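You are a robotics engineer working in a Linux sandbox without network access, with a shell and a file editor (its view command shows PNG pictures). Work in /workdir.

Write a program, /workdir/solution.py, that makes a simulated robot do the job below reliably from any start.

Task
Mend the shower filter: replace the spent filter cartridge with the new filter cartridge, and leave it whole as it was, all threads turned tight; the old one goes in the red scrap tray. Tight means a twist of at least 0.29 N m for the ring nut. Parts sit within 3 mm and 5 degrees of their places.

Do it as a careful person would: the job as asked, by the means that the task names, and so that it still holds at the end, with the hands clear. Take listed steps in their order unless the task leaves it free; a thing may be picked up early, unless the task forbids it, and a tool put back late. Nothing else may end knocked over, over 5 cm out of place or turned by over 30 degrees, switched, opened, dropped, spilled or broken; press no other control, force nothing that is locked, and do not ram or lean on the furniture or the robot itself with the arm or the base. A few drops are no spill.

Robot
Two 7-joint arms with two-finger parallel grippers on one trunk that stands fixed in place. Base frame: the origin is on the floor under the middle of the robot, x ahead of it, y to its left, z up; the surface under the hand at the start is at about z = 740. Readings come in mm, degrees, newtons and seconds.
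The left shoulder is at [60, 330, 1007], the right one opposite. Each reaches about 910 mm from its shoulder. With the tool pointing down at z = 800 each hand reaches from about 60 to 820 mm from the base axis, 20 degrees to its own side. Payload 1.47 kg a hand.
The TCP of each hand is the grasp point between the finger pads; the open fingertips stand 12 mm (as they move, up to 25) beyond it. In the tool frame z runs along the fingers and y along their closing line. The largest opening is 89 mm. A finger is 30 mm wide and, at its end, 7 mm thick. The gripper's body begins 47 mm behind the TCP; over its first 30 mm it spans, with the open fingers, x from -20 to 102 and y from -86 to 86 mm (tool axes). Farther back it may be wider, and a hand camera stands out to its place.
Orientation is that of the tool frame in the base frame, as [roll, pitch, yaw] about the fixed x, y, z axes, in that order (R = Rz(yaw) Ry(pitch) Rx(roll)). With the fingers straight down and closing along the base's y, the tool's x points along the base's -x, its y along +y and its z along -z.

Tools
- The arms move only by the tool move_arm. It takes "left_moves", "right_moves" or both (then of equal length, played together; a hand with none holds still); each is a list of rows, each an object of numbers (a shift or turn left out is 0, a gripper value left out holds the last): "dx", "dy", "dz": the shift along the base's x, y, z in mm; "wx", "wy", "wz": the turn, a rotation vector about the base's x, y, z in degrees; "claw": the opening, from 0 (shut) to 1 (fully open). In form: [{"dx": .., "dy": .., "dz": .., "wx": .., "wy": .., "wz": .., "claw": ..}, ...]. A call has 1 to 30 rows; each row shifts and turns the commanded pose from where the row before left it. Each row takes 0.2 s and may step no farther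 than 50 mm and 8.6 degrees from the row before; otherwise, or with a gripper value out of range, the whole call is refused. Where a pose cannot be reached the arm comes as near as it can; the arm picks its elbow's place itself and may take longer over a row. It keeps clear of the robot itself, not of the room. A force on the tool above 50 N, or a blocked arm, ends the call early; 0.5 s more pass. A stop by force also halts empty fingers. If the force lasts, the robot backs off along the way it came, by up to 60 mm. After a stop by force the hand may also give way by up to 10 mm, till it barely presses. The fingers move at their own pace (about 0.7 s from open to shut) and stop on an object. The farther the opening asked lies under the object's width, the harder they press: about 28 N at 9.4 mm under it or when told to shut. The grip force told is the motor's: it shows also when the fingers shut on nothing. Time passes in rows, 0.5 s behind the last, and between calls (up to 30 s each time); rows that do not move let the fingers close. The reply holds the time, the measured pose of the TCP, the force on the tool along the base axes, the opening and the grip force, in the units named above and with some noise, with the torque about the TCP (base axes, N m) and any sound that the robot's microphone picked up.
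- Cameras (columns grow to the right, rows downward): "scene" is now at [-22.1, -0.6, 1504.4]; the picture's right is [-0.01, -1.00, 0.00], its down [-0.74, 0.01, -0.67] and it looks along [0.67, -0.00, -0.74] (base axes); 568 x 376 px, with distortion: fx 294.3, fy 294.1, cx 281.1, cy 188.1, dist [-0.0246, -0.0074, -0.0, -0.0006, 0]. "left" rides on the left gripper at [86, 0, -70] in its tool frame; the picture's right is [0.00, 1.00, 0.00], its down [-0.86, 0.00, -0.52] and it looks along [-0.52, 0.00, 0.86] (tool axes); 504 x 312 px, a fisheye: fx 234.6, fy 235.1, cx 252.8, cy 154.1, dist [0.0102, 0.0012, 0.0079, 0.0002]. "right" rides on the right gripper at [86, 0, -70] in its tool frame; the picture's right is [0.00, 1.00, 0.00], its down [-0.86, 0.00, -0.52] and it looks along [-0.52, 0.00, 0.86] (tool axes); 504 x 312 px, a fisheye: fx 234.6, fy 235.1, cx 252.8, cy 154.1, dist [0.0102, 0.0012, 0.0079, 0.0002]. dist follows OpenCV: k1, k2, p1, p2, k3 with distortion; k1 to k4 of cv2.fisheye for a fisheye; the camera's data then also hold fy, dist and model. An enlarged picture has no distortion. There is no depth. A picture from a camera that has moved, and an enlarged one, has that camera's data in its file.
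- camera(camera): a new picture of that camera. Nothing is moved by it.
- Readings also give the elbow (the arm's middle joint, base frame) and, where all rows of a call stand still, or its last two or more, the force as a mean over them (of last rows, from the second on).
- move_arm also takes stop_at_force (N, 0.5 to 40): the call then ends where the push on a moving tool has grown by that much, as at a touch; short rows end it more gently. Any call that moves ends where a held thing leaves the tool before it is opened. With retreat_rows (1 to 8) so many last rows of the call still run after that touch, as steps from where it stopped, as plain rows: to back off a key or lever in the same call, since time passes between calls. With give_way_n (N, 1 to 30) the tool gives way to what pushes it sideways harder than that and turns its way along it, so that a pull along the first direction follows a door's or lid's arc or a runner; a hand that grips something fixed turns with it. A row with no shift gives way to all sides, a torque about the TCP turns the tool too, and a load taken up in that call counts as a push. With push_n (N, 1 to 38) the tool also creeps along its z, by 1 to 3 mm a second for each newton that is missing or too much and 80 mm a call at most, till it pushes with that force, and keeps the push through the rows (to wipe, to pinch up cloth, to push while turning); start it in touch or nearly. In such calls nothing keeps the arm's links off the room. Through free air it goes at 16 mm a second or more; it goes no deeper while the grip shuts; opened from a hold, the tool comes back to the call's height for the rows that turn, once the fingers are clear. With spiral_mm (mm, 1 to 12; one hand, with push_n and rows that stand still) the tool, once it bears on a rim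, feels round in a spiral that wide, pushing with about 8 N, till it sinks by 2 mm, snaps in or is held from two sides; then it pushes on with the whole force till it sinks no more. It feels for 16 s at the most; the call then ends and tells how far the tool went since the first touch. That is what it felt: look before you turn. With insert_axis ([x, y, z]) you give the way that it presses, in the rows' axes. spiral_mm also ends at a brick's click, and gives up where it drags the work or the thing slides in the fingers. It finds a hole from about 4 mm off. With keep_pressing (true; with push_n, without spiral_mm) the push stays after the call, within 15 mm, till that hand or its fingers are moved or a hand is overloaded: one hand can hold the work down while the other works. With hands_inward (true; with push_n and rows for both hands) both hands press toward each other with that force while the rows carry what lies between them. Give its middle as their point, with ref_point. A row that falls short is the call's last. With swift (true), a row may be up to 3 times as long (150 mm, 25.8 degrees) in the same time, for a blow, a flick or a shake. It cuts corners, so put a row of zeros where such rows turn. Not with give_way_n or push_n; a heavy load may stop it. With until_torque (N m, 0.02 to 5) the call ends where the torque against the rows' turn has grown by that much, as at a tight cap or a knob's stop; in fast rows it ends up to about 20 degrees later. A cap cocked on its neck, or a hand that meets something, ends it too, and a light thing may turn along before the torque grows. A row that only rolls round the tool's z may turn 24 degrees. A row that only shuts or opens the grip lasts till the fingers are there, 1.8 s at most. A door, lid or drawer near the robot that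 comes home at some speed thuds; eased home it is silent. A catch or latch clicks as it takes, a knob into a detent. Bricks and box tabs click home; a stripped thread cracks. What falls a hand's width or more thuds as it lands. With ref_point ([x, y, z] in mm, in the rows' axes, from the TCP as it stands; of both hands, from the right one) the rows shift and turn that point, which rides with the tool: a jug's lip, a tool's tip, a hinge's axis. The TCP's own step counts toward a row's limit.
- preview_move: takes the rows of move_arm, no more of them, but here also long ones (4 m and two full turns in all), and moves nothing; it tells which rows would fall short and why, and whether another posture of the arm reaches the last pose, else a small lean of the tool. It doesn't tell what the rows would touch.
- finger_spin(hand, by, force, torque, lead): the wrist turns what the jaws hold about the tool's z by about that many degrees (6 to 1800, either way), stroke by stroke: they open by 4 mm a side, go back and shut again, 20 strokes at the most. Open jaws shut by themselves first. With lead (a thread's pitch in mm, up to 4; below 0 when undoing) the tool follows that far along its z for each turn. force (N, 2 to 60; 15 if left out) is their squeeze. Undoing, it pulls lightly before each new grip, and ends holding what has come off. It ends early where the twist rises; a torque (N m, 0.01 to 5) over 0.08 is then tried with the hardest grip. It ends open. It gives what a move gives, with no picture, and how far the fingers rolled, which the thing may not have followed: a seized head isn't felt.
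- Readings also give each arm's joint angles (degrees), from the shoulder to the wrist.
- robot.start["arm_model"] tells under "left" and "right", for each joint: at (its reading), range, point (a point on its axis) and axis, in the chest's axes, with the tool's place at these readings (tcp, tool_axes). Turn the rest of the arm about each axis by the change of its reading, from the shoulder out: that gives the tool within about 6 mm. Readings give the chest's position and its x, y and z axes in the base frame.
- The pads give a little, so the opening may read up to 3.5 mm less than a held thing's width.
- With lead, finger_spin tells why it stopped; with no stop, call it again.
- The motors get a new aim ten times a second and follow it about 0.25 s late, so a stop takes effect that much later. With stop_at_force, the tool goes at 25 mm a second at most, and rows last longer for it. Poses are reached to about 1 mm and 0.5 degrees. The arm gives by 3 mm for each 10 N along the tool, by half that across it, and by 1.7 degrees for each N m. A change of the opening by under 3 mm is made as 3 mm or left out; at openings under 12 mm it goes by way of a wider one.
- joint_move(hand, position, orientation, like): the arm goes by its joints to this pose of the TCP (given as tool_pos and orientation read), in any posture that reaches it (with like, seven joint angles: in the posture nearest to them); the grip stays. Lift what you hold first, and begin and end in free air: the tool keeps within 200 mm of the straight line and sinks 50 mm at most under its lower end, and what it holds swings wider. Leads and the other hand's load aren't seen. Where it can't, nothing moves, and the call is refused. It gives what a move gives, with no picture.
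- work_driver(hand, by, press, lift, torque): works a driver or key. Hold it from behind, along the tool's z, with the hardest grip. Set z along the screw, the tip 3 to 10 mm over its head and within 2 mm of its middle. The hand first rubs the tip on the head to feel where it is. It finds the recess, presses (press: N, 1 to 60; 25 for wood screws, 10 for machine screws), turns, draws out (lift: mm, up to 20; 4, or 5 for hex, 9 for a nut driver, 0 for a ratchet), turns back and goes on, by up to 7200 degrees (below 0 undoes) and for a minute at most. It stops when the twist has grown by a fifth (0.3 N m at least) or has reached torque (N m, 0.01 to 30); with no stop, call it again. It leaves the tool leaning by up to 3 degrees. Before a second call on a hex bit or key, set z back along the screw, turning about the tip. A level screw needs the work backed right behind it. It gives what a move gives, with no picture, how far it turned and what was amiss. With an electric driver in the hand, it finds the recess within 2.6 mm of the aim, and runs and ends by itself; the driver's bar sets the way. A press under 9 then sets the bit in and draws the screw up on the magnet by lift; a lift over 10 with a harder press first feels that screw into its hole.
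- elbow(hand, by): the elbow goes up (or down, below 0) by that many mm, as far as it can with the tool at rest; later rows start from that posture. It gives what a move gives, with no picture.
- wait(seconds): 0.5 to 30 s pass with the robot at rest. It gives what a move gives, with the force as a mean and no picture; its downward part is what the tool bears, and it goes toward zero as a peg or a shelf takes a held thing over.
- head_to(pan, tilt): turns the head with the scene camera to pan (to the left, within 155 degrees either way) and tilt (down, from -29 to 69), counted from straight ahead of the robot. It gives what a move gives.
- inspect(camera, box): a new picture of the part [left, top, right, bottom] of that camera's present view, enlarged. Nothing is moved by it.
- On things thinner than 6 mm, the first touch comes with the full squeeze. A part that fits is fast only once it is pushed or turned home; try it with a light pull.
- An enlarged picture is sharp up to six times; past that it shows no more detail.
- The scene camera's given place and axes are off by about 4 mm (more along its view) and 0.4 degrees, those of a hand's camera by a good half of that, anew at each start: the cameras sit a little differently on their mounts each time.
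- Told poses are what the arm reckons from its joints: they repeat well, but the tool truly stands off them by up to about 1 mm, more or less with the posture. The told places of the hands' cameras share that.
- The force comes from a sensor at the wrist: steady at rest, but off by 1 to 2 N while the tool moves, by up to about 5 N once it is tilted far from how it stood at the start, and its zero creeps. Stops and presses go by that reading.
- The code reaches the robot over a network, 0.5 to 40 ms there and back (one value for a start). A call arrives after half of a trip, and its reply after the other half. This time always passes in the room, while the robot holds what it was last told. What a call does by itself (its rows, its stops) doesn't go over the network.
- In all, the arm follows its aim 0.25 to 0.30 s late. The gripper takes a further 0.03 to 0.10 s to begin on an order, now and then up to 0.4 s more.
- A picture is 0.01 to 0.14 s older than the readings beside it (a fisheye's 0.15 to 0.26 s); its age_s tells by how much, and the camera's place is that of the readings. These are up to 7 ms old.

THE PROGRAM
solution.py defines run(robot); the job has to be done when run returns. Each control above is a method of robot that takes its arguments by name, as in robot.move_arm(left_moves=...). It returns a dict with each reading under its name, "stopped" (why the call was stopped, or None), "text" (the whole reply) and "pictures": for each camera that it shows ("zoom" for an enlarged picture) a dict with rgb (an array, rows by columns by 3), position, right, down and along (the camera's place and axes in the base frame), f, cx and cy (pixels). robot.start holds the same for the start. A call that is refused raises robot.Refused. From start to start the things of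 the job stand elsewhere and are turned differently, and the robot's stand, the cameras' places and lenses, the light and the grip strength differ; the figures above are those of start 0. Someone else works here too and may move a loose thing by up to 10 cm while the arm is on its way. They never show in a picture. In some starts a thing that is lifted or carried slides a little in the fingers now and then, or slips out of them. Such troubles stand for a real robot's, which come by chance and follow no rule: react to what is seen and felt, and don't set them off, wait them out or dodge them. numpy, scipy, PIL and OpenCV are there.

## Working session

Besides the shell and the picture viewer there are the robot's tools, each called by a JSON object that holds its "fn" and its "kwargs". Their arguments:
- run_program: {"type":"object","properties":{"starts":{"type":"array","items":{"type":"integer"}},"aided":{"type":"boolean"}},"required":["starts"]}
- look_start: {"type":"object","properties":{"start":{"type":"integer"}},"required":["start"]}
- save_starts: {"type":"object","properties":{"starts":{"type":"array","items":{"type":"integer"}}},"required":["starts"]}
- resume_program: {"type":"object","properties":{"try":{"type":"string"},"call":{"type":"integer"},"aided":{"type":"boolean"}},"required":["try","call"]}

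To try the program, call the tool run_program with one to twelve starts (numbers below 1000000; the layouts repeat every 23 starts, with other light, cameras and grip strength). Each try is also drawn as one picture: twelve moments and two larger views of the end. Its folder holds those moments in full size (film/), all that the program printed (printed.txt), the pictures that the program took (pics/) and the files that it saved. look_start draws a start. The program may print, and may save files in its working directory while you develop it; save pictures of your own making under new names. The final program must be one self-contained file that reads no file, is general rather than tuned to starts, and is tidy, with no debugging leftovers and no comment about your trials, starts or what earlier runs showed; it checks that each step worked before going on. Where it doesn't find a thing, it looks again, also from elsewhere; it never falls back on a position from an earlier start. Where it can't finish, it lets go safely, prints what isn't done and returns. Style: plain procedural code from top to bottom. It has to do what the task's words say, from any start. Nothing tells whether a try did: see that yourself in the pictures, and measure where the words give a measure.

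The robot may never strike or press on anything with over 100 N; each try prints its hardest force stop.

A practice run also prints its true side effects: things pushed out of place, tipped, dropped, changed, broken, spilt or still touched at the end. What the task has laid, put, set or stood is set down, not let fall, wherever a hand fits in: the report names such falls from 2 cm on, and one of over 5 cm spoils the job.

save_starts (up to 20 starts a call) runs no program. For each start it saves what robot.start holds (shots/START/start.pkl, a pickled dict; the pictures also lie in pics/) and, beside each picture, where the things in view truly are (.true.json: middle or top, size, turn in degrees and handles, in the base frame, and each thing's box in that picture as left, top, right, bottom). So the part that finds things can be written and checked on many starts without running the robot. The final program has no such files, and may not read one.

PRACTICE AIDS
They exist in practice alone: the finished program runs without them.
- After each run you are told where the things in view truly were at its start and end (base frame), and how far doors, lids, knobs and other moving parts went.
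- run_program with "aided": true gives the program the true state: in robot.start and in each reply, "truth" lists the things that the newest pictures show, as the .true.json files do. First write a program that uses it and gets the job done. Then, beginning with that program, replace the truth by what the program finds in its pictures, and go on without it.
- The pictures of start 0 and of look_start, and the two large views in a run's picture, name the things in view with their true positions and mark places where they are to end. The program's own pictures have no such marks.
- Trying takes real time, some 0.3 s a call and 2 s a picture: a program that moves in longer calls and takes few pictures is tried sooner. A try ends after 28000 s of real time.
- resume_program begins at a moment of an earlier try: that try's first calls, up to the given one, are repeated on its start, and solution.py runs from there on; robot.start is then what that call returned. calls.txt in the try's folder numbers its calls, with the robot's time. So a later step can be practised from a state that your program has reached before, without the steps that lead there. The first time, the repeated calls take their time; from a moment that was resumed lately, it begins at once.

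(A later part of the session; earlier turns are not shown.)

View /workdir/runs/076_start3009/film.png

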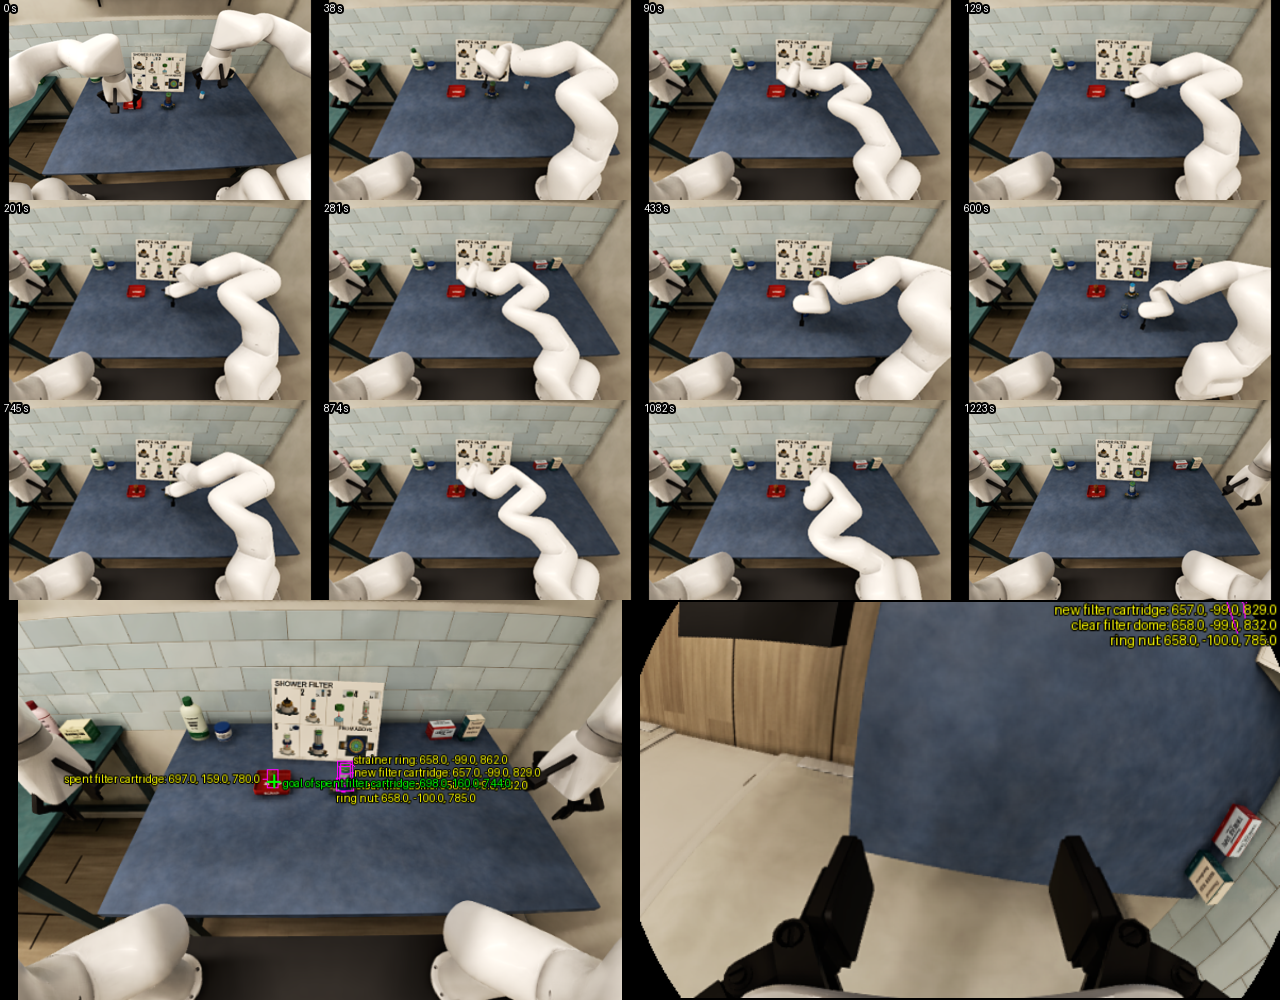

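View /workdir/runs/076_start3011/film.png

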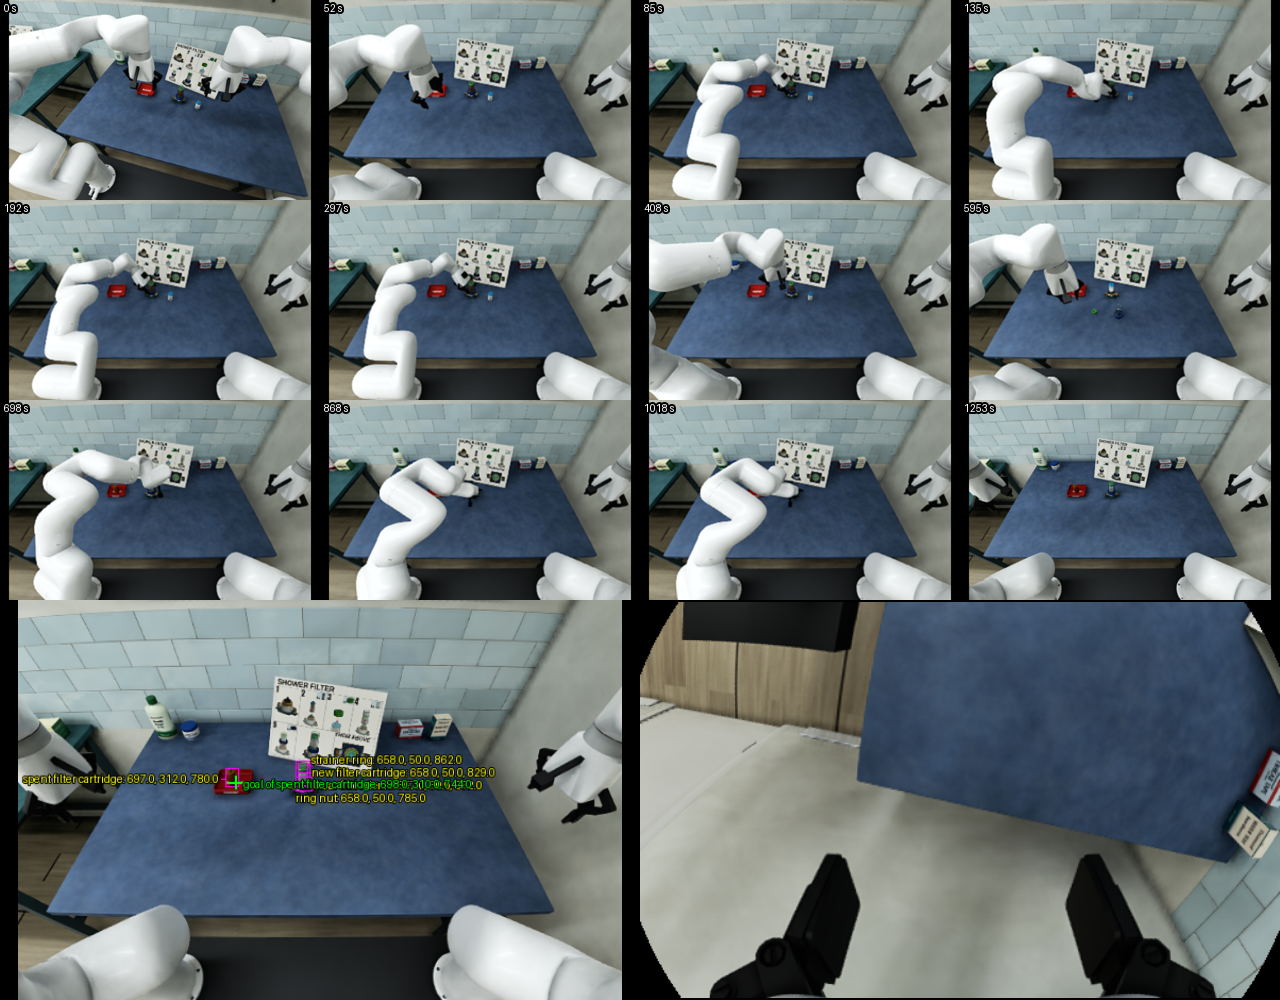

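```bash
cd /workdir && cat src/a_head.py && cat src/d_look.py
```

```text
"""Replaces the cartridge of the shower filter, using the scene camera, the hand cameras and touch.

Lengths are in mm, angles in degrees. A pose of a hand is [x, y, z, heading, lean]: the fingers close
level and across the heading, and point down and, by the lean, along the heading.
A part is told by the middle of its foot and by its axis, which points from the foot to the top.
"""
import itertools

import cv2
import numpy as np
from scipy.spatial.transform import Rotation

UP = np.array([0.0, 0.0, 1.0])
SIDE = {'left': 1, 'right': -1}
TABLE_GUESS = 740.0
WRIST = 247.0

# seat: the foot's height over the table in the whole filter; holds: where the pads may grip, over the foot.
PARTS = {
    'old': dict(label='spent cartridge', radius=16.0, height=72, seat=53, holds=(42, 25, 54)),
    'new': dict(label='new cartridge', radius=16.0, height=72, seat=53, holds=(42, 25, 54)),
    'strainer': dict(label='strainer ring', radius=16.5, height=14, seat=115, holds=(20.5, 7)),
    'dome': dict(label='clear dome', radius=21.5, height=93, seat=46, holds=(54, 36, 72)),
    'nut': dict(label='ring nut', radius=29.0, height=18, seat=36, holds=(20.5, 9)),
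}
BUILD_ORDER = ['new', 'strainer', 'dome', 'nut']
PITCH = 1.4
THREAD_LENGTH = 8.5
NUT_WIDTH = 2 * PARTS['nut']['radius']
NUT_SAG = 12.0
TIGHT = 0.29
GAPE = 17.0


# ---------------------------------------------------------------- geometry

def unit(v):
    return v / np.maximum(np.linalg.norm(v, axis=-1, keepdims=True), 1e-9)


def ramp(x, low, high):
    return np.clip((x - low) / (high - low), 0, 1)


def wrap(angle):
    return (angle + 180) % 360 - 180


def level(heading):
    """The level direction of a heading."""
    a = np.radians(heading)
    return np.stack([np.cos(a), np.sin(a), 0 * a], -1)


def heading_of(v):
    return np.degrees(np.arctan2(v[..., 1], v[..., 0]))


def tilt_of(axis):
    return np.degrees(np.arccos(np.clip(axis[2], -1, 1)))


def frame_of(axis):
    """A right-handed frame whose third column is the axis."""
    first = unit(np.cross([0, 1, 0] if abs(axis[2]) > 0.7 else UP, axis))
    return np.column_stack([first, np.cross(axis, first), axis])


def middle_of(name, foot, axis):
    return foot + axis * PARTS[name]['height'] / 2


def body_of(name, foot, axis):
    """Points on the mantle of a part."""
    part = PARTS[name]
    ring = part['radius'] * level(np.arange(0, 360, 30)) @ frame_of(axis).T
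    return np.vstack([foot + ring + axis * z for z in np.linspace(0, part['height'], 2 + part['height'] // 30)])


def tool_axes(pose):
    return Rotation.from_euler('ZY', [pose[3], -pose[4]], degrees=True).as_matrix() * [-1, 1, -1]


def raised(pose, by):
    return pose + [0, 0, by, 0, 0]


def finger_tip(width):
    """How far the fingertips stand beyond the TCP at that opening."""
    return np.sqrt(55 ** 2 - (width / 2 - 9) ** 2) - 30


def hand_points(width):
    """Points on the fingers, palm, camera and wrist, in the tool frame."""
    half, tip = width / 2, finger_tip(width)
    fingers = [(half, tip), (half + 7, tip), (half, tip - 25), (half + 14, tip - 25), (half + 42, tip - 52),
               (half + 42, -77)]
    points = [(x, side * y, z) for y, z in fingers for x in (-15, 0, 15) for side in (-1, 1)]
    points += [(x, y, -47) for x in (-20, 20) for y in (-40, -20, 0, 20, 40)]
    points += [(x, y, z) for x, z in ((60, -55), (97, -66), (102, -95)) for y in (-24, 0, 24)]
    points += [(x, y, z) for x, y, _ in 47 * level(np.arange(0, 360, 30)) for z in range(-90, -270, -25)]
    return np.array(points)


def shoulder(hand):
    return np.array([60.0, 330.0 * SIDE[hand], 1007.0])


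def twist_of(hand, pose):
    """The heading against the line from the shoulder. The wrist can turn from just over 0 to just under 360."""
    return (SIDE[hand] * (pose[3] - heading_of(pose[:3] - shoulder(hand))) + 5) % 360 - 5


def twisted(hand, point, twist):
    """The heading that has that twist at that point."""
    return heading_of(point - shoulder(hand)) + SIDE[hand] * twist


def spare_reach(hand, pose):
    """How much farther the arm could stretch, at the pose or on the way up from it."""
    along = tool_axes(pose)[:, 2]
    arms = pose[:3] - WRIST * along - shoulder(hand) + np.outer([0, 120], UP)
    return 649 - np.hypot(arms @ along, np.linalg.norm(np.cross(arms, along), axis=1) - 76).max()


def is_cramped(hand, pose):
    """Whether the wrist is too near a shoulder or the other hand's parking place."""
    wrist = pose[:3] - WRIST * tool_axes(pose)[:, 2]
    return SIDE[hand] * wrist[1] < -320 or any(np.linalg.norm((wrist - shoulder(side))[:2]) < 190 for side in SIDE)



# ---------------------------------------------------------------- looking

def camera_frame(job, camera):
    return (np.zeros(3), np.eye(3)) if camera == 'scene' else read_frame(job, camera)


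def camera_mounts(job):
    """Each camera's place, axes and lens: the scene camera's in the base frame, the others' in the tool frame."""
    mounts = {}
    for camera in ('scene', *SIDE):
        pic, (place, axes) = job['robot'].camera(camera=camera)['pictures'][camera], camera_frame(job, camera)
        mounts[camera] = dict(eye=(pic['position'] - place) @ axes, f=pic['f'], centre=np.array([pic['cx'], pic['cy']]),
                              axes=axes.T @ np.column_stack([pic['right'], pic['down'], pic['along']]),
                              size=np.array(pic['rgb'].shape[1::-1]), error=np.zeros(3), gain=white_balance(pic['rgb']))
    return mounts


def zoom(job, camera, point, radius):
    """An enlarged picture of what lies within that radius of the point. Its scale is in pixels to the mm there."""
    mount, (place, axes) = job['mounts'][camera], camera_frame(job, camera)
    d = ((point - place) @ axes - mount['eye']) @ mount['axes']
    angle = np.arctan2(np.hypot(*d[:2]), d[2])
    pixel = mount['centre'] + mount['f'] * unit(d[:2]) * (np.tan(angle) if camera == 'scene' else angle)
    half = np.clip(mount['f'] * radius / np.linalg.norm(d), 30, mount['size'][1] / 2 - 2)
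    pixel = np.clip(pixel, half, mount['size'] - half - 1)
    box = np.r_[pixel - half, pixel + half].astype(int).tolist()
    pic = job['robot'].inspect(camera=camera, box=box)['pictures']['zoom']
    return dict(rgb=cv2.GaussianBlur(np.asarray(pic['rgb'], np.float32), (0, 0), 0.8) * mount['gain'],
                f=pic['f'], centre=np.array([pic['cx'], pic['cy']]), scale=pic['f'] / np.linalg.norm(d),
                eye=pic['position'] + axes @ mount['error'],
                axes=np.column_stack([pic['right'], pic['down'], pic['along']]))


def measure(job, camera, name, foot, axis, reach=(9, 9), give=(0.15, 0.15), least=0.27):
    """Measures a part that is about where it is thought to be. Returns its foot and axis, or None if it is not there.
    From its end, a cartridge does not show how it leans, and the dome does not show at all."""
    size = np.hypot(PARTS[name]['radius'], PARTS[name]['height'] / 2)
    pic = zoom(job, camera, middle_of(name, foot, axis), size + max(reach) / 2 + 10)
    off_axis = np.linalg.norm(np.cross(pic['eye'] - foot, axis))
    if name == 'dome' and off_axis < 60:
        return foot, axis
    if name in ('old', 'new') and off_axis < 30:
        give = RIGID
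    seen, foot, axis = recognise(pic, name, foot, axis, reach, give)
    if seen < least:
        return None
    in_the_open = job['parts'][name]['at'] == 'table' and camera_frame(job, camera)[0][2] > job['filter'][2] + 90
    return right_way_round(pic, name, foot, axis) if in_the_open else (foot, axis)


def height_of(job, name, foot, axis):
    """The height of a part's lowest point over the table."""
    return body_of(name, foot, axis)[:, 2].min() - job['filter'][2]


def note_part(job, name, foot, axis):
    """Notes a part's pose, and whether that is on the filter, in the tray or on the table.
    One that would just stand on the table if it were turned end for end is so."""
    other_way = foot + EVEN_LENGTH[name] * axis, -axis
    if abs(height_of(job, name, *other_way)) < 3 and abs(height_of(job, name, foot, axis)) > 7:
        foot, axis = other_way
    foot = foot - UP * min(height_of(job, name, foot, axis), 0)
    middle, at = middle_of(name, foot, axis), 'table'
    if np.linalg.norm((middle - job['filter'])[:2]) < 25 and middle[2] > job['filter'][2] + 40:
        at = 'filter'
    elif len(job['rim']) and cv2.pointPolygonTest(np.float32(job['rim'][:, :2]), middle[:2].tolist(), True) > 12:
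        at = 'tray'
    job['parts'][name] = dict(at=at, foot=foot, axis=axis)


def look_at(job, hand, name):
    part = job['parts'][name]
    found = (measure(job, hand, name, part['foot'], part['axis'])
             or measure(job, hand, name, part['foot'], part['axis'], (24, 24), least=0.5))
    if not found:
        part['at'] = 'lost'
        raise RuntimeError(f"the {PARTS[name]['label']} is not where it was")
    note_part(job, name, *found)


def hover_over(job, hand, point, height):
    """Brings the empty hand to where its camera sees the point well."""
    pose = np.r_[point[:2], job['filter'][2] + height, twisted(hand, point, 50), 15]
    pose[:3] -= level(pose[3]) * 0.6 * max(height - 180, 0)
    approach(job, hand, drawn_in(job, hand, pose))


def nearer_hand(point):
    return 'left' if point[1] > 0 else 'right'


def scene_pictures(job):
    park_both(job)
    return [zoom(job, 'scene', np.array([640.0, y, TABLE_GUESS]), 290) for y in (-200, 200)]


def seat_of(job, name):
    return job['filter'] + UP * PARTS[name]['seat']


def place_filter(job, place):
    job['filter'] = place
    for name in ('old', 'strainer', 'dome', 'nut'):
        job['parts'][name] = dict(at='filter', foot=seat_of(job, name), axis=UP)


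def find_filter(job):
    """Finds the filter by the green, brown and blue that its near side shows one above the other."""
    pics = scene_pictures(job)
    stacked = np.prod([cv2.GaussianBlur(top_view(pics, name, TABLE_GUESS + height), (0, 0), 4)
                       for name, height in (('strainer', 125), ('old', 95), ('nut', 45))], 0)
    if stacked.max() < 0.005:
        raise RuntimeError('the filter was not found')
    place_filter(job, np.r_[GRID.reshape(-1, 2)[stacked.argmax()] + [PARTS['old']['radius'], 0], TABLE_GUESS])
    map_clutter(job, pics)


def measure_filter(job):
    """Measures the strainer from several sides. That gives the filter's place and each camera's error."""
    by_scene = measure(job, 'scene', 'strainer', seat_of(job, 'strainer'), UP, (30, 30), RIGID, 0.6)
    if by_scene:
        place_filter(job, np.r_[by_scene[0][:2], TABLE_GUESS])
    equations, values = [], []
    for hand in sorted(SIDE, key=lambda hand: SIDE[hand] * job['filter'][1]):
        for twist, lean in ((25, 40), (45, 15), (85, 30), (50, 35)):
            pose = drawn_in(job, hand, np.r_[job['filter'] + UP * 195, twisted(hand, job['filter'], twist), lean])
            if np.linalg.norm((pose[:3] - job['filter'])[:2]) < 40:
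                approach(job, hand, pose)
                found = measure(job, hand, 'strainer', seat_of(job, 'strainer'), UP, (21, 21), RIGID, 0.6)
                if found:
                    turned = -read_frame(job, hand)[1]
                    equations.append(np.hstack([np.eye(3), turned * (hand == 'left'), turned * (hand == 'right')]))
                    values.append(found[0] - UP * PARTS['strainer']['seat'])
                    place_filter(job, values[-1])
    small_errors = 0.12 * np.eye(9)[3:]
    solution = np.linalg.pinv(np.vstack([*equations, small_errors])) @ np.r_[np.ravel(values), np.zeros(6)]
    if len(values) < 3 or abs(np.array(equations) @ solution - values).max() > 3:
        raise RuntimeError('the filter could not be measured')
    place_filter(job, solution[:3])
    job['mounts']['left']['error'] += solution[3:6]
    job['mounts']['right']['error'] += solution[6:]
    if by_scene:
        off, ray = seat_of(job, 'strainer') - by_scene[0], unit(by_scene[0] - job['mounts']['scene']['eye'])
        job['mounts']['scene']['error'] += off - ray * (off @ ray)


def find_tray(job, pics):
    """Finds the red tray, which stands where it shows both at the table's height and at that of its rim."""
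    table = job['filter'][2]
    red = np.minimum(top_view(pics, 'tray', table), top_view(pics, 'tray', table + 24))
    filled = cv2.blur(red, (41, 41))
    if filled.max() < 0.3:
        raise RuntimeError('the scrap tray was not found')
    near = np.linalg.norm(GRID - GRID.reshape(-1, 2)[filled.argmax()], axis=-1) < 115
    corners = cv2.boxPoints(cv2.minAreaRect(np.float32(GRID[near & (cv2.medianBlur(red, 3) > 0.5)])))
    rim = np.linspace(corners, np.roll(corners, -1, 0), 10, endpoint=False, axis=1).reshape(-1, 2)
    job['tray'] = np.r_[corners.mean(0), table + 4]
    job['rim'] = np.array([(*point, 6, table + 27) for point in rim])


def open_table(job, pics):
    """Where on GRID the pictures show nothing big but the table, the tray and the filter."""
    covered = top_view(pics, 'clutter', job['filter'][2]) > 0.5
    covered &= np.linalg.norm(GRID - job['filter'][:2], axis=-1) > 75
    covered = cv2.morphologyEx(cv2.medianBlur(covered.astype(np.uint8), 9), cv2.MORPH_OPEN, disc(14))
    return cv2.erode(covered, disc(5)) == 0


def map_clutter(job, pics):
    """Notes the big things that have covered the table in every picture as tall posts."""
    job['open'] = job['open'] | open_table(job, pics)
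    outlines = cv2.findContours(np.uint8(~job['open']), cv2.RETR_EXTERNAL, cv2.CHAIN_APPROX_NONE)[0]
    job['clutter'] = np.array([(*GRID[row, column], 7, job['filter'][2] + 280)
                               for line in outlines for column, row in line[::4, 0]]).reshape(-1, 4)


def colour_peaks(job, pics, name):
    """The few points in reach on the open table at which the part's colour shows most."""
    height = job['filter'][2] + 22
    in_reach = np.linalg.norm(abs(GRID) - shoulder('left')[:2], axis=-1) < 900
    strength = cv2.GaussianBlur(top_view(pics, name, height) * (job['open'] & in_reach), (0, 0), 4)
    peaks = []
    while len(peaks) < 7 and strength.max() > 0.02:
        peaks.append(np.r_[GRID.reshape(-1, 2)[strength.argmax()], height])
        strength[np.linalg.norm(GRID - peaks[-1][:2], axis=-1) < 45] = 0
    return peaks


def margin_peaks(job, name):
    """The colour peaks away from the filter and the tray, out to the table's near edge and its sides."""
    pics = [zoom(job, 'scene', np.array([400.0, y, TABLE_GUESS]), 290) for y in (-550, 0, 550)]
    away = np.min([np.linalg.norm(GRID - job[thing][:2], axis=-1) for thing in ('filter', 'tray')], 0) > 130
    return colour_peaks(dict(job, open=job['open'] & open_table(job, pics) & away), pics, name)


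def identify(job, pic, name, hint):
    """Tries the ways in which a part may rest near the line of sight to the hint. Returns the best as fit does.
    Where a part that stands and one that lies would look alike, it is taken to stand."""
    part, table, eye = PARTS[name], job['filter'][2], pic['eye']
    colours, shifts, half = part_colours(pic, name), shift_grid((48, 48), 3.0, np.eye(3)), part['height'] / 2
    standing = [(UP, half), (UP, part['seat'] + half)] + [(-UP, half)] * (name == 'nut')
    lying = [(level(heading), part['radius']) for heading in np.arange(0.0, 360, 15)]
    fits = []
    for ways, give, bonus in ((standing, RIGID, 0.05), (lying, (0.1, 0.1), 0)):
        matches = []
        for axis, height in ways:
            middle = eye + (hint - eye) * (table + height - eye[2]) / (hint[2] - eye[2])
            matches.append(match(pic, colours, name, middle - axis * half, axis, shifts, 2.0))
        for _, *start in sorted(matches, key=lambda found: -found[0])[:3]:
            seen, foot, axis = fit(pic, colours, name, *start, give)
            fits.append((seen + bonus - 0.2 * ramp(abs(tilt_of(axis) - tilt_of(start[1])), 6, 20), seen, foot, axis))
    _, seen, foot, axis = best_of(fits)
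    height, ray = height_of(job, name, foot, axis), foot - eye
    on_filter = np.linalg.norm((foot - job['filter'])[:2]) < 30 and height > part['seat'] / 2
    shift = ray * (part['seat'] * on_filter - height) / ray[2]
    if not on_filter:
        foot, axis = right_way_round(pic, name, foot, axis)
    return seen, foot + shift, axis


def search(job, camera, name, peaks):
    """Looks closely at where a part was last, at its seat and at the peaks. Returns whether it was found.
    The spent cartridge has to show more clearly than the others, as the tray's edges look brown too.
    A dome that shows one band only is likely to have the other in the nut."""
    part, finds = job['parts'][name], []
    last = middle_of(name, part['foot'], part['axis'])
    hints = [last]
    if part['at'] == 'lost':
        hints = [np.r_[last[:2], job['filter'][2] + 22], middle_of(name, seat_of(job, name), UP)]
    for hint in hints + peaks:
        pic = zoom(job, camera, hint, 95)
        seen, foot, axis = identify(job, pic, name, hint)
        moved, doubt = middle_of(name, foot, axis) - last, 12
        if part['at'] != 'lost':
            moved = np.cross(moved, unit(last - pic['eye']))
            doubt = max(doubt, np.linalg.norm(last - job['filter']) / 30)
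        unmoved = np.linalg.norm(moved) < doubt and abs(axis @ part['axis']) > 0.9
        if seen > (0.47 if name == 'old' else 0.34):
            merit = seen + 0.1 * (name == 'dome' and is_in_nut(job, foot, axis))
            finds.append((merit, part['foot'], part['axis']) if unmoved else (merit, foot, axis))
            if seen > 0.65 or unmoved and name != 'dome':
                break
    if finds:
        note_part(job, name, *best_of(finds)[1:])
    return bool(finds)


def find_part(job, pics, name):
    """Finds a loose part with the scene camera or, if it is hidden from that, with the hands' cameras.
    After a setback it may have rolled as far as the table's margins."""
    part, peaks = job['parts'][name], colour_peaks(job, pics, name)
    park_both(job)
    if part['at'] == 'lost' and job['setbacks']:
        peaks += margin_peaks(job, name)
    if search(job, 'scene', name, peaks):
        return
    part['at'] = 'lost'
    for point, hand in itertools.product((part['foot'], job['filter'] + [60, 0, 0]), SIDE):
        hover_over(job, hand, point, 280)
        pic = zoom(job, hand, np.r_[point[:2], job['filter'][2]], 300)
        if search(job, hand, name, colour_peaks(job, [pic], name)):
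            return
    raise RuntimeError(f"the {PARTS[name]['label']} was not found")


def take_stock(job):
    """Finds the tray, the clutter and every part that is not on the filter."""
    pics = scene_pictures(job)
    find_tray(job, pics)
    map_clutter(job, pics)
    for name in ('old', 'new', 'strainer', 'nut', 'dome'):
        if job['parts'][name]['at'] != 'filter':
            find_part(job, pics, name)
            if job['parts'][name]['at'] == 'filter':
                hover_over(job, nearer_hand(job['filter']), job['filter'], 180)
                look_at(job, nearer_hand(job['filter']), name)
```

```bash
cd /workdir && cat src/c_motion.py
```

```text
# ---------------------------------------------------------------- moving the hands

def read_frame(job, hand):
    """The measured place and axes of the tool."""
    reply = job['reply']
    axes = Rotation.from_euler('xyz', reply[hand + '_orientation'], degrees=True).as_matrix()
    return np.array(reply[hand + '_tool_pos'], float), axes


def read_pose(job, hand):
    place, axes = read_frame(job, hand)
    heading = heading_of(axes[:, 1]) - 90
    return np.r_[place, heading, np.degrees(np.arctan2(axes[:, 2] @ level(heading), -axes[2, 2]))]


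def read_width(job, hand):
    return job['reply'][hand + '_gripper_width']


def held_pose(job):
    place, axes = read_frame(job, job['held']['hand'])
    return place + axes @ job['held']['foot'], axes @ job['held']['axis']


def lose_hold(job):
    """Notes where the load left the fingers. It counts as lost till it is seen."""
    foot, axis = held_pose(job)
    for name in [job['held']['name']] + ['nut'] * int(job['held']['rider']):
        job['parts'][name] = dict(at='lost', foot=foot, axis=axis)
    job['held'] = None


def play(job, hand, rows, **stops):
    """Plays rows. Returns False if one of the given stops ended them, and raises at any other trouble."""
    for first in range(0, len(rows), 30):
        job['reply'] = job['robot'].move_arm(**{hand + '_moves': rows[first:first + 30]}, **stops)
        stopped, held = job['reply']['stopped'], job['held']
        if held and ('left the tool' in (stopped or '') or read_width(job, hand) < held['width'] - 6):
            lose_hold(job)
            job['fallen'][held['name']] = job['setbacks']
            set_jaws(job, hand, held['width'] + GAPE)
            raise RuntimeError(f"the {PARTS[held['name']]['label']} slipped out of the fingers")
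        if stopped and stops:
            return False
        if stopped or 'out of reach' in job['reply']['text']:
            raise RuntimeError(f"the {hand} hand did not get there ({stopped or 'out of reach'})")
    return True


def follow(job, hand, poses, mm=25.0, degrees=7.0, **stops):
    """Moves through the poses in rows of at most so many mm and degrees."""
    place, axes = read_frame(job, hand)
    rows = []
    for pose in poses:
        shift = pose[:3] - place
        turn = Rotation.from_matrix(tool_axes(pose) @ axes.T).as_rotvec(degrees=True)
        count = int(max(np.linalg.norm(shift) / mm, np.linalg.norm(turn) / degrees)) + 1
        rows += [dict(zip(('dx', 'dy', 'dz', 'wx', 'wy', 'wz'), (np.r_[shift, turn] / count).tolist()))] * count
        place, axes = pose[:3], tool_axes(pose)
    return play(job, hand, rows + [{'dz': 0}], **stops)


def set_jaws(job, hand, width):
    play(job, hand, [{'claw': float(np.clip(width / 89, 0, 1))}, {'dz': 0}])


def obstacles(job, *without):
    """The filter, the parts and the tray's rim, as upright cylinders: x, y, radius and the height of the top."""
    x, y, table = job['filter']
    things = [(x, y, 29, table + 32), (x, y, 24.5, table + 46), (x, y, 17, table + 53), (x, y, 5, table + 65),
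              (x, y, 52, table + 7)]
    for side in (-1, 1):
        things += [(x, y + side * 42, 17, table + 29), (x, y + side * 46, 24, table + 10)]
    for name, part in job['parts'].items():
        if name not in without and part['at'] != 'lost':
            foot, axis, radius, height = part['foot'], part['axis'], PARTS[name]['radius'], PARTS[name]['height']
            top, length = body_of(name, foot, axis)[:, 2].max(), height * axis
            if height < radius and abs(axis[2]) < 0.2:
                length, radius = 1.7 * radius * np.cross(axis, UP), height / 2
            if part['at'] != 'filter':
                radius += 5
            elif name in ('old', 'new'):
                things.append((*foot[:2], 7, top))
                top -= 13
            for share in np.linspace(-0.5, 0.5, 1 if tilt_of(axis) < 5 else 4):
                things.append((*(middle_of(name, foot, axis) + share * length)[:2], radius, top))
    return np.vstack([things, job['rim']])


def side_gaps(points, things):
    return np.linalg.norm(points[:, None, :2] - things[:, :2], axis=-1) - things[:, 2]


def gaps_to(job, points, things):
    """How near the points come to each of the things and to the clutter."""
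    things = np.vstack([things, job['clutter']])
    return np.maximum(side_gaps(points, things), points[:, 2:] - things[:, 3]).min(0)


def load_points(held, sag):
    """Points on the held part and on the nut, if that rides on it and hangs so far below, in the tool frame."""
    body = body_of(held['name'], held['foot'], held['axis'])
    return np.vstack([body, body_of('nut', held['foot'] - sag * held['axis'], held['axis'])]) if held['rider'] else body


def carried_points(job, hand):
    """Points on the hand and on what it holds, in the tool frame."""
    points = hand_points(read_width(job, hand))
    return np.vstack([points, load_points(job['held'], NUT_SAG)]) if job['held'] else points


def safe_height(job, pose, points, things):
    """The TCP's height at which these points pass over everything. An empty hand stays above all loose parts;
    a load gets more room over tall things, as it may slide down on the way."""
    points, table = points @ tool_axes(pose).T + [pose[0], pose[1], 0], job['filter'][2]
    tops = np.where(side_gaps(points, things) < 14, things[:, 3], table).max(1)
    tops = tops + 12 * (tops > table + 40) if job['held'] else np.maximum(tops, table + 92)
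    return np.max(tops + 18 - points[:, 2])


def drawn_in(job, hand, pose):
    """The pose, drawn toward the shoulder till the hand is in reach, with room to rise, and clear of the clutter."""
    pose, points = pose.copy(), carried_points(job, hand) @ tool_axes(pose).T
    while spare_reach(hand, pose) < 8 or side_gaps(points + pose[:3], job['clutter']).min(initial=np.inf) < 15:
        pose[:3] -= 5 * unit(pose[:3] - shoulder(hand))
    return pose


def travel(job, hand, goal):
    """Takes the hand to the goal, or as low over it as is safe. A load is kept low over what it passes."""
    start = read_pose(job, hand)
    twists = twist_of(hand, start), twist_of(hand, goal)
    count = 2 + int(max(np.linalg.norm(goal[:2] - start[:2]) / 15, abs(twists[1] - twists[0]) / 5,
                        abs(goal[4] - start[4]) / 5))
    poses = np.linspace(start, goal, count)
    poses[:, 3] = twisted(hand, poses[:, :3], np.linspace(*twists, count))
    for pose in poses[1:-1]:
        pose[:] = drawn_in(job, hand, pose)
    points, things = carried_points(job, hand), obstacles(job, job['held'] and job['held']['name'])
    needed = np.array([safe_height(job, pose, points, things) for pose in poses])
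    steps = abs(np.subtract.outer(range(count), range(count)))
    heights = (needed - 22 * np.maximum(steps - 1, 0)).max(1)
    if job['held']:
        poses[:, 2] = heights
    else:
        poses[:, 2] = np.maximum(poses[:, 2], heights)
    if poses[0, 2] > start[2] + 3:
        follow(job, hand, poses[:1] if spare_reach(hand, start) > 0 else [drawn_in(job, hand, poses[0])], mm=20)
    follow(job, hand, [*poses[1:], np.r_[goal[:2], max(goal[2], needed[-1]), goal[3:]]], mm=30 if job['held'] else 45)


def go_to_station(job, hand, bearing, twist):
    """Draws the empty hand back and holds it high near its shoulder, with the elbow up and the wrist bent."""
    pose = read_pose(job, hand)
    out = (pose[:3] - shoulder(hand)) * [1, 1, 0]
    if np.linalg.norm(out) > 560 or pose[2] < 1000:
        travel(job, hand, np.r_[shoulder(hand) + unit(out) * min(500, np.linalg.norm(out)) + UP * 10, pose[3:]])
    pose = np.r_[shoulder(hand) + 330 * level(bearing) + UP * 55, bearing + SIDE[hand] * twist, 0]
    orientation = Rotation.from_matrix(tool_axes(pose)).as_euler('xyz', degrees=True)
    job['reply'] = job['robot'].joint_move(hand=hand, position=pose[:3].tolist(), orientation=orientation.tolist(),
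                                           like=[float(-SIDE[hand] * bearing), -29, 0, 129, 0, 80, float(twist - 180)])


def park(job, hand):
    if hand not in job['parked']:
        go_to_station(job, hand, 30.0 * SIDE[hand], 45)
        job['parked'].add(hand)


def park_both(job):
    for hand in SIDE:
        park(job, hand)


def approach(job, hand, goal):
    """Brings the empty hand over the goal with the other one out of the way. Wide turns are made at a station."""
    park(job, 'left' if hand == 'right' else 'right')
    now, joints = read_pose(job, hand), job['reply'][hand + '_joint angles']
    if (hand in job['parked'] or abs(twist_of(hand, now) - twist_of(hand, goal)) > 100 or now[4] * goal[4] < -100
            or abs(joints[2]) > 20 or joints[5] < 3):
        go_to_station(job, hand, heading_of(goal[:3] - shoulder(hand)), twist_of(hand, goal))
        job['parked'].discard(hand)
    travel(job, hand, goal)


# ---------------------------------------------------------------- choosing grips

def strain(job, hand, pose, points, things):
    """How awkward a pose is for the arm and how close it comes to things; infinite where it will not do."""
    twist = twist_of(hand, pose)
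    outward, spare = abs(wrap(twist if pose[4] > 0 else twist - 180)), spare_reach(hand, pose)
    wrist_straight = outward < 19 and abs(pose[4]) + spare / 10 > 36
    if spare < 12 or is_cramped(hand, pose) or abs(pose[4]) > 58 or not 10 < twist < 350 or wrist_straight:
        return np.inf
    points = points @ tool_axes(pose).T + pose[:3]
    gaps = gaps_to(job, points, things)
    if gaps.min() < 2.5 or points[:, 2].min() < job['filter'][2] + 1:
        return np.inf
    crowding = np.sum(ramp(np.sort(gaps)[:4], 22, 0) ** 2)
    return (25 * crowding + 25 * ramp(spare, 70, 0) + 8 * ramp(outward, 35, 10) + abs(wrap(twist - 45)) / 15
            + job['dice'].uniform(0, 6 * job['setbacks']))


def grip_width(name, hold):
    """A part is held across its axis, so far over its foot, or by its ends where the hold is None."""
    return PARTS[name]['height'] if hold is None else 2 * PARTS[name]['radius']


def jaw_points(width):
    return np.vstack([hand_points(width + GAPE), hand_points(width)])


def grip_pose(name, part, heading, lean, hold):
    """The pose at which the pads close on the part, with their corners over its underside. A part that stands on
    its head is taken a little short, so that the corners also clear the side it is laid on."""
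    if hold is None:
        point = middle_of(name, part['foot'], part['axis']) - (PARTS[name]['radius'] - 7) * level(heading)
    else:
        point = part['foot'] + part['axis'] * hold - 3 * np.sign(lean) * level(heading) * (part['axis'][2] < -0.9)
    pose = np.r_[point, heading, lean]
    axes = tool_axes(pose)
    underside = body_of(name, part['foot'], part['axis'])[:, 2].min()
    pose[2] = max(pose[2], underside + 2.8 + 10 * abs(axes[2, 2]) + 15 * abs(axes[2, 0]))
    pose[:3] -= axes[:, 2] * (finger_tip(grip_width(name, hold)) - 10)
    return pose


def is_in_nut(job, foot, axis):
    """Whether a dome with that pose passes through the nut."""
    nut = job['parts']['nut']
    off = middle_of('nut', nut['foot'], nut['axis']) - middle_of('dome', foot, axis)
    return abs(off @ axis) < 54 and np.linalg.norm(np.cross(off, axis)) < 12


def nut_rides(job):
    """Whether the nut is round the dome, so that it comes along on the dome's flange."""
    return is_in_nut(job, job['parts']['dome']['foot'], job['parts']['dome']['axis'])


def with_rider(job, name):
    return ['dome', 'nut'] if name == 'dome' and nut_rides(job) else [name]


def rider_top(job, name):
    """How far over the part's foot the nut ends, if it rides on it."""
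    part, nut = job['parts'][name], job['parts']['nut']
    along = (body_of('nut', nut['foot'], nut['axis']) - part['foot']) @ part['axis']
    return along.max() if len(with_rider(job, name)) > 1 else 0


def in_tool(job, name, hold, place, axes):
    """The part as a tool at that place and with those axes would hold it. The pads centre it and square it up."""
    part = job['parts'][name]
    middle = (middle_of(name, part['foot'], part['axis']) - place) @ axes * [1, 0, 1]
    axis = unit(part['axis'] @ axes * ([0, 1, 0] if hold is None else [1, 0, 1]))
    return dict(name=name, foot=middle - axis * PARTS[name]['height'] / 2, axis=axis, by_ends=hold is None,
                width=grip_width(name, hold), rider=len(with_rider(job, name)) > 1)


def grips(job, hand, name):
    """The ways for this hand to take the part, as (cost, pose, hold), best first."""
    part, things = job['parts'][name], obstacles(job, name)
    holds = [hold for hold in PARTS[name]['holds'] if hold > rider_top(job, name)]
    along, standing = heading_of(part['axis']), abs(part['axis'][2]) > 0.985
    if standing:
        headings = twisted(hand, part['foot'], np.r_[23:114:10, 247:338:10])
        leans = (45, 35, 25, 10) if part['axis'][2] > 0 else (45, 40, -45)
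    else:
        headings, leans = (along, along + 180), (-50, -45, -38, -25, -12, 0, 12, 25, 38, 45, 50)
    ways = [(hold, headings, leans, 12 * rank) for rank, hold in enumerate(holds)]
    if abs(part['axis'][2]) < 0.3:
        ways += [(hold, along + np.array([-15, 15, 165, 195]), leans, 70) for hold in holds]
        if PARTS[name]['height'] < 80:
            ways += [(None, (along - 90 + skew, along + 90 + skew), (25, 10, 40, 0), 100 + 3 * abs(skew))
                     for skew in (0, -11, 11)]
    found = []
    for hold, headings, leans, extra in ways:
        points = jaw_points(grip_width(name, hold))
        for heading, lean in itertools.product(headings, leans):
            pose = grip_pose(name, part, heading, lean, hold)
            cost = strain(job, hand, pose, points, things) + extra + standing * abs(abs(lean) - 37) / 2
            if np.isfinite(cost):
                found.append((cost, pose, hold))
    return sorted(found, key=lambda option: option[0])


def is_raised(job, place):
    return place[2] > job['filter'][2] + 20


def lay_pose(held, place, heading, pitch):
    """The pose at which the held part rests on place, with its axis pitched that far from upright along the heading."""
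    lean = 20 if held['by_ends'] else wrap(np.degrees(np.arctan2(-held['axis'][0], -held['axis'][2])) - pitch)
    pose = np.r_[place, heading, lean]
    body = load_points(held, 0) @ tool_axes(pose).T
    pose[:3] -= [*body[:, :2].mean(0), body[:, 2].min()]
    return pose


def lay_options(job, hand, held, start, places):
    """The ways to set the held part down from the pose start, as (cost, pose, place, pitch), best first.
    Off the filter, one that is hard to right may be laid down: across the arm's line, where it is easy to take."""
    things, points = obstacles(job, held['name']), jaw_points(held['width'])
    found = []
    for (place, extra), pitch in itertools.product(places, (0, 90, -90)):
        twists = np.arange(23, 114, 10)
        if (is_raised(job, place) if pitch else held['by_ends']):
            continue
        if pitch and len(places) > 1:
            twists = twists[:2] if held['by_ends'] else twists[6:9]
        for twist in twists if twist_of(hand, start) < 180 else 360 - twists:
            pose = lay_pose(held, place, twisted(hand, place, twist), pitch)
            way = np.linalg.norm(pose[:2] - start[:2]) / 15 + abs(twist_of(hand, pose) - twist_of(hand, start)) / 20
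            cost = strain(job, hand, pose, points, things) + extra + way + abs(pitch)
            if np.isfinite(cost):
                found.append((cost, pose, place, pitch))
    return sorted(found, key=lambda option: option[0])


def plan_move(job, name, places):
    """The best hand, grip pose and hold for bringing the part to one of the places; None if there is none."""
    best, lowest = None, np.inf
    for hand in SIDE:
        tried = set()
        for cost, pose, hold in grips(job, hand, name):
            kind = pose[4], hold, twist_of(hand, pose) < 180
            cost += 10 * (hand != job['main'])
            if kind not in tried and cost < lowest:
                tried.add(kind)
                held = in_tool(job, name, hold, pose[:3], tool_axes(pose))
                lays = lay_options(job, hand, held, pose, places)
                if lays and cost + lays[0][0] < lowest:
                    best, lowest = (hand, pose, hold), cost + lays[0][0]
    return best


def free_spots(job, name):
    """A few places on the table with room around them and in reach of both hands, as (place, cost)."""
    spots = np.array([(x, y, job['filter'][2]) for x in range(430, 660, 20) for y in range(-300, 301, 20)], float)
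    room = side_gaps(spots, np.vstack([obstacles(job, name), job['clutter']])).min(1)
    from_filter = np.linalg.norm(spots - job['filter'], axis=1)
    from_arms = np.max([np.linalg.norm((spots - shoulder(hand))[:, :2], axis=1) for hand in SIDE], 0)
    costs = 60 * ramp(room, 120, 50) + from_filter / 20 + 30 * ramp(from_arms, 680, 800)
    costs[(room < 55) | (from_filter < 175)] = np.inf
    chosen = []
    while len(chosen) < 6 and np.isfinite(costs.min()):
        chosen.append((spots[costs.argmin()], costs.min()))
        costs[np.linalg.norm(spots - chosen[-1][0], axis=1) < 60] = np.inf
    return chosen


def plan_shove(job, name):
    """How shut fingers can best shove a part toward the open table: the hand, its first and its last pose; or None.
    The dome is best shoved so that the nut stays behind at its flange."""
    part, others, everything = job['parts'][name], obstacles(job, *with_rider(job, name)), obstacles(job)
    body, points = body_of(name, part['foot'], part['axis']), hand_points(0)
    middle, core = body.mean(0), part['foot'] + np.outer(np.linspace(0, PARTS[name]['height'], 7), part['axis'])
    toward = unit([500, middle[1] / 2, middle[2]] - middle)
    best, lowest = None, np.inf
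    for way in level(heading_of(part['axis']) + np.arange(0, 360, 30)):
        gaps = [gaps_to(job, core + along * way, others).min() - PARTS[name]['radius'] for along in range(0, 26, 5)]
        jam = max(min(gaps[0], 0) - min(gaps), 0)
        if jam > 6 or way @ toward < -0.5:
            continue
        unfit = 30 * jam - 150 * way @ toward - 4 * rider_top(job, name) * way @ part['axis']
        for hand, twist, lean, gap, aside in itertools.product(
                SIDE, range(23, 340, 35), (10, 25, 45), (20, 35, 50), (0, -8, 8, -16, 16)):
            tip = middle + way * (np.min((body - middle) @ way) - gap) + aside * np.cross(way, UP)
            first = np.r_[tip, twisted(hand, tip, twist), lean]
            first[:3] -= tool_axes(first)[:, 2] * finger_tip(0)
            first[2] = job['filter'][2] + 10 - np.min(points @ tool_axes(first)[2])
            last = first + [*way * (gap + 30), 0, 0]
            cost = unfit + lean + gap + 3 * abs(aside) + strain(job, hand, first, points, everything)
            if cost < lowest:
                cost += np.mean([strain(job, hand, pose, points, others) for pose in np.linspace(first, last, 5)[1:]])
            if cost < lowest:
                best, lowest = (hand, first, last), cost
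    return best
```

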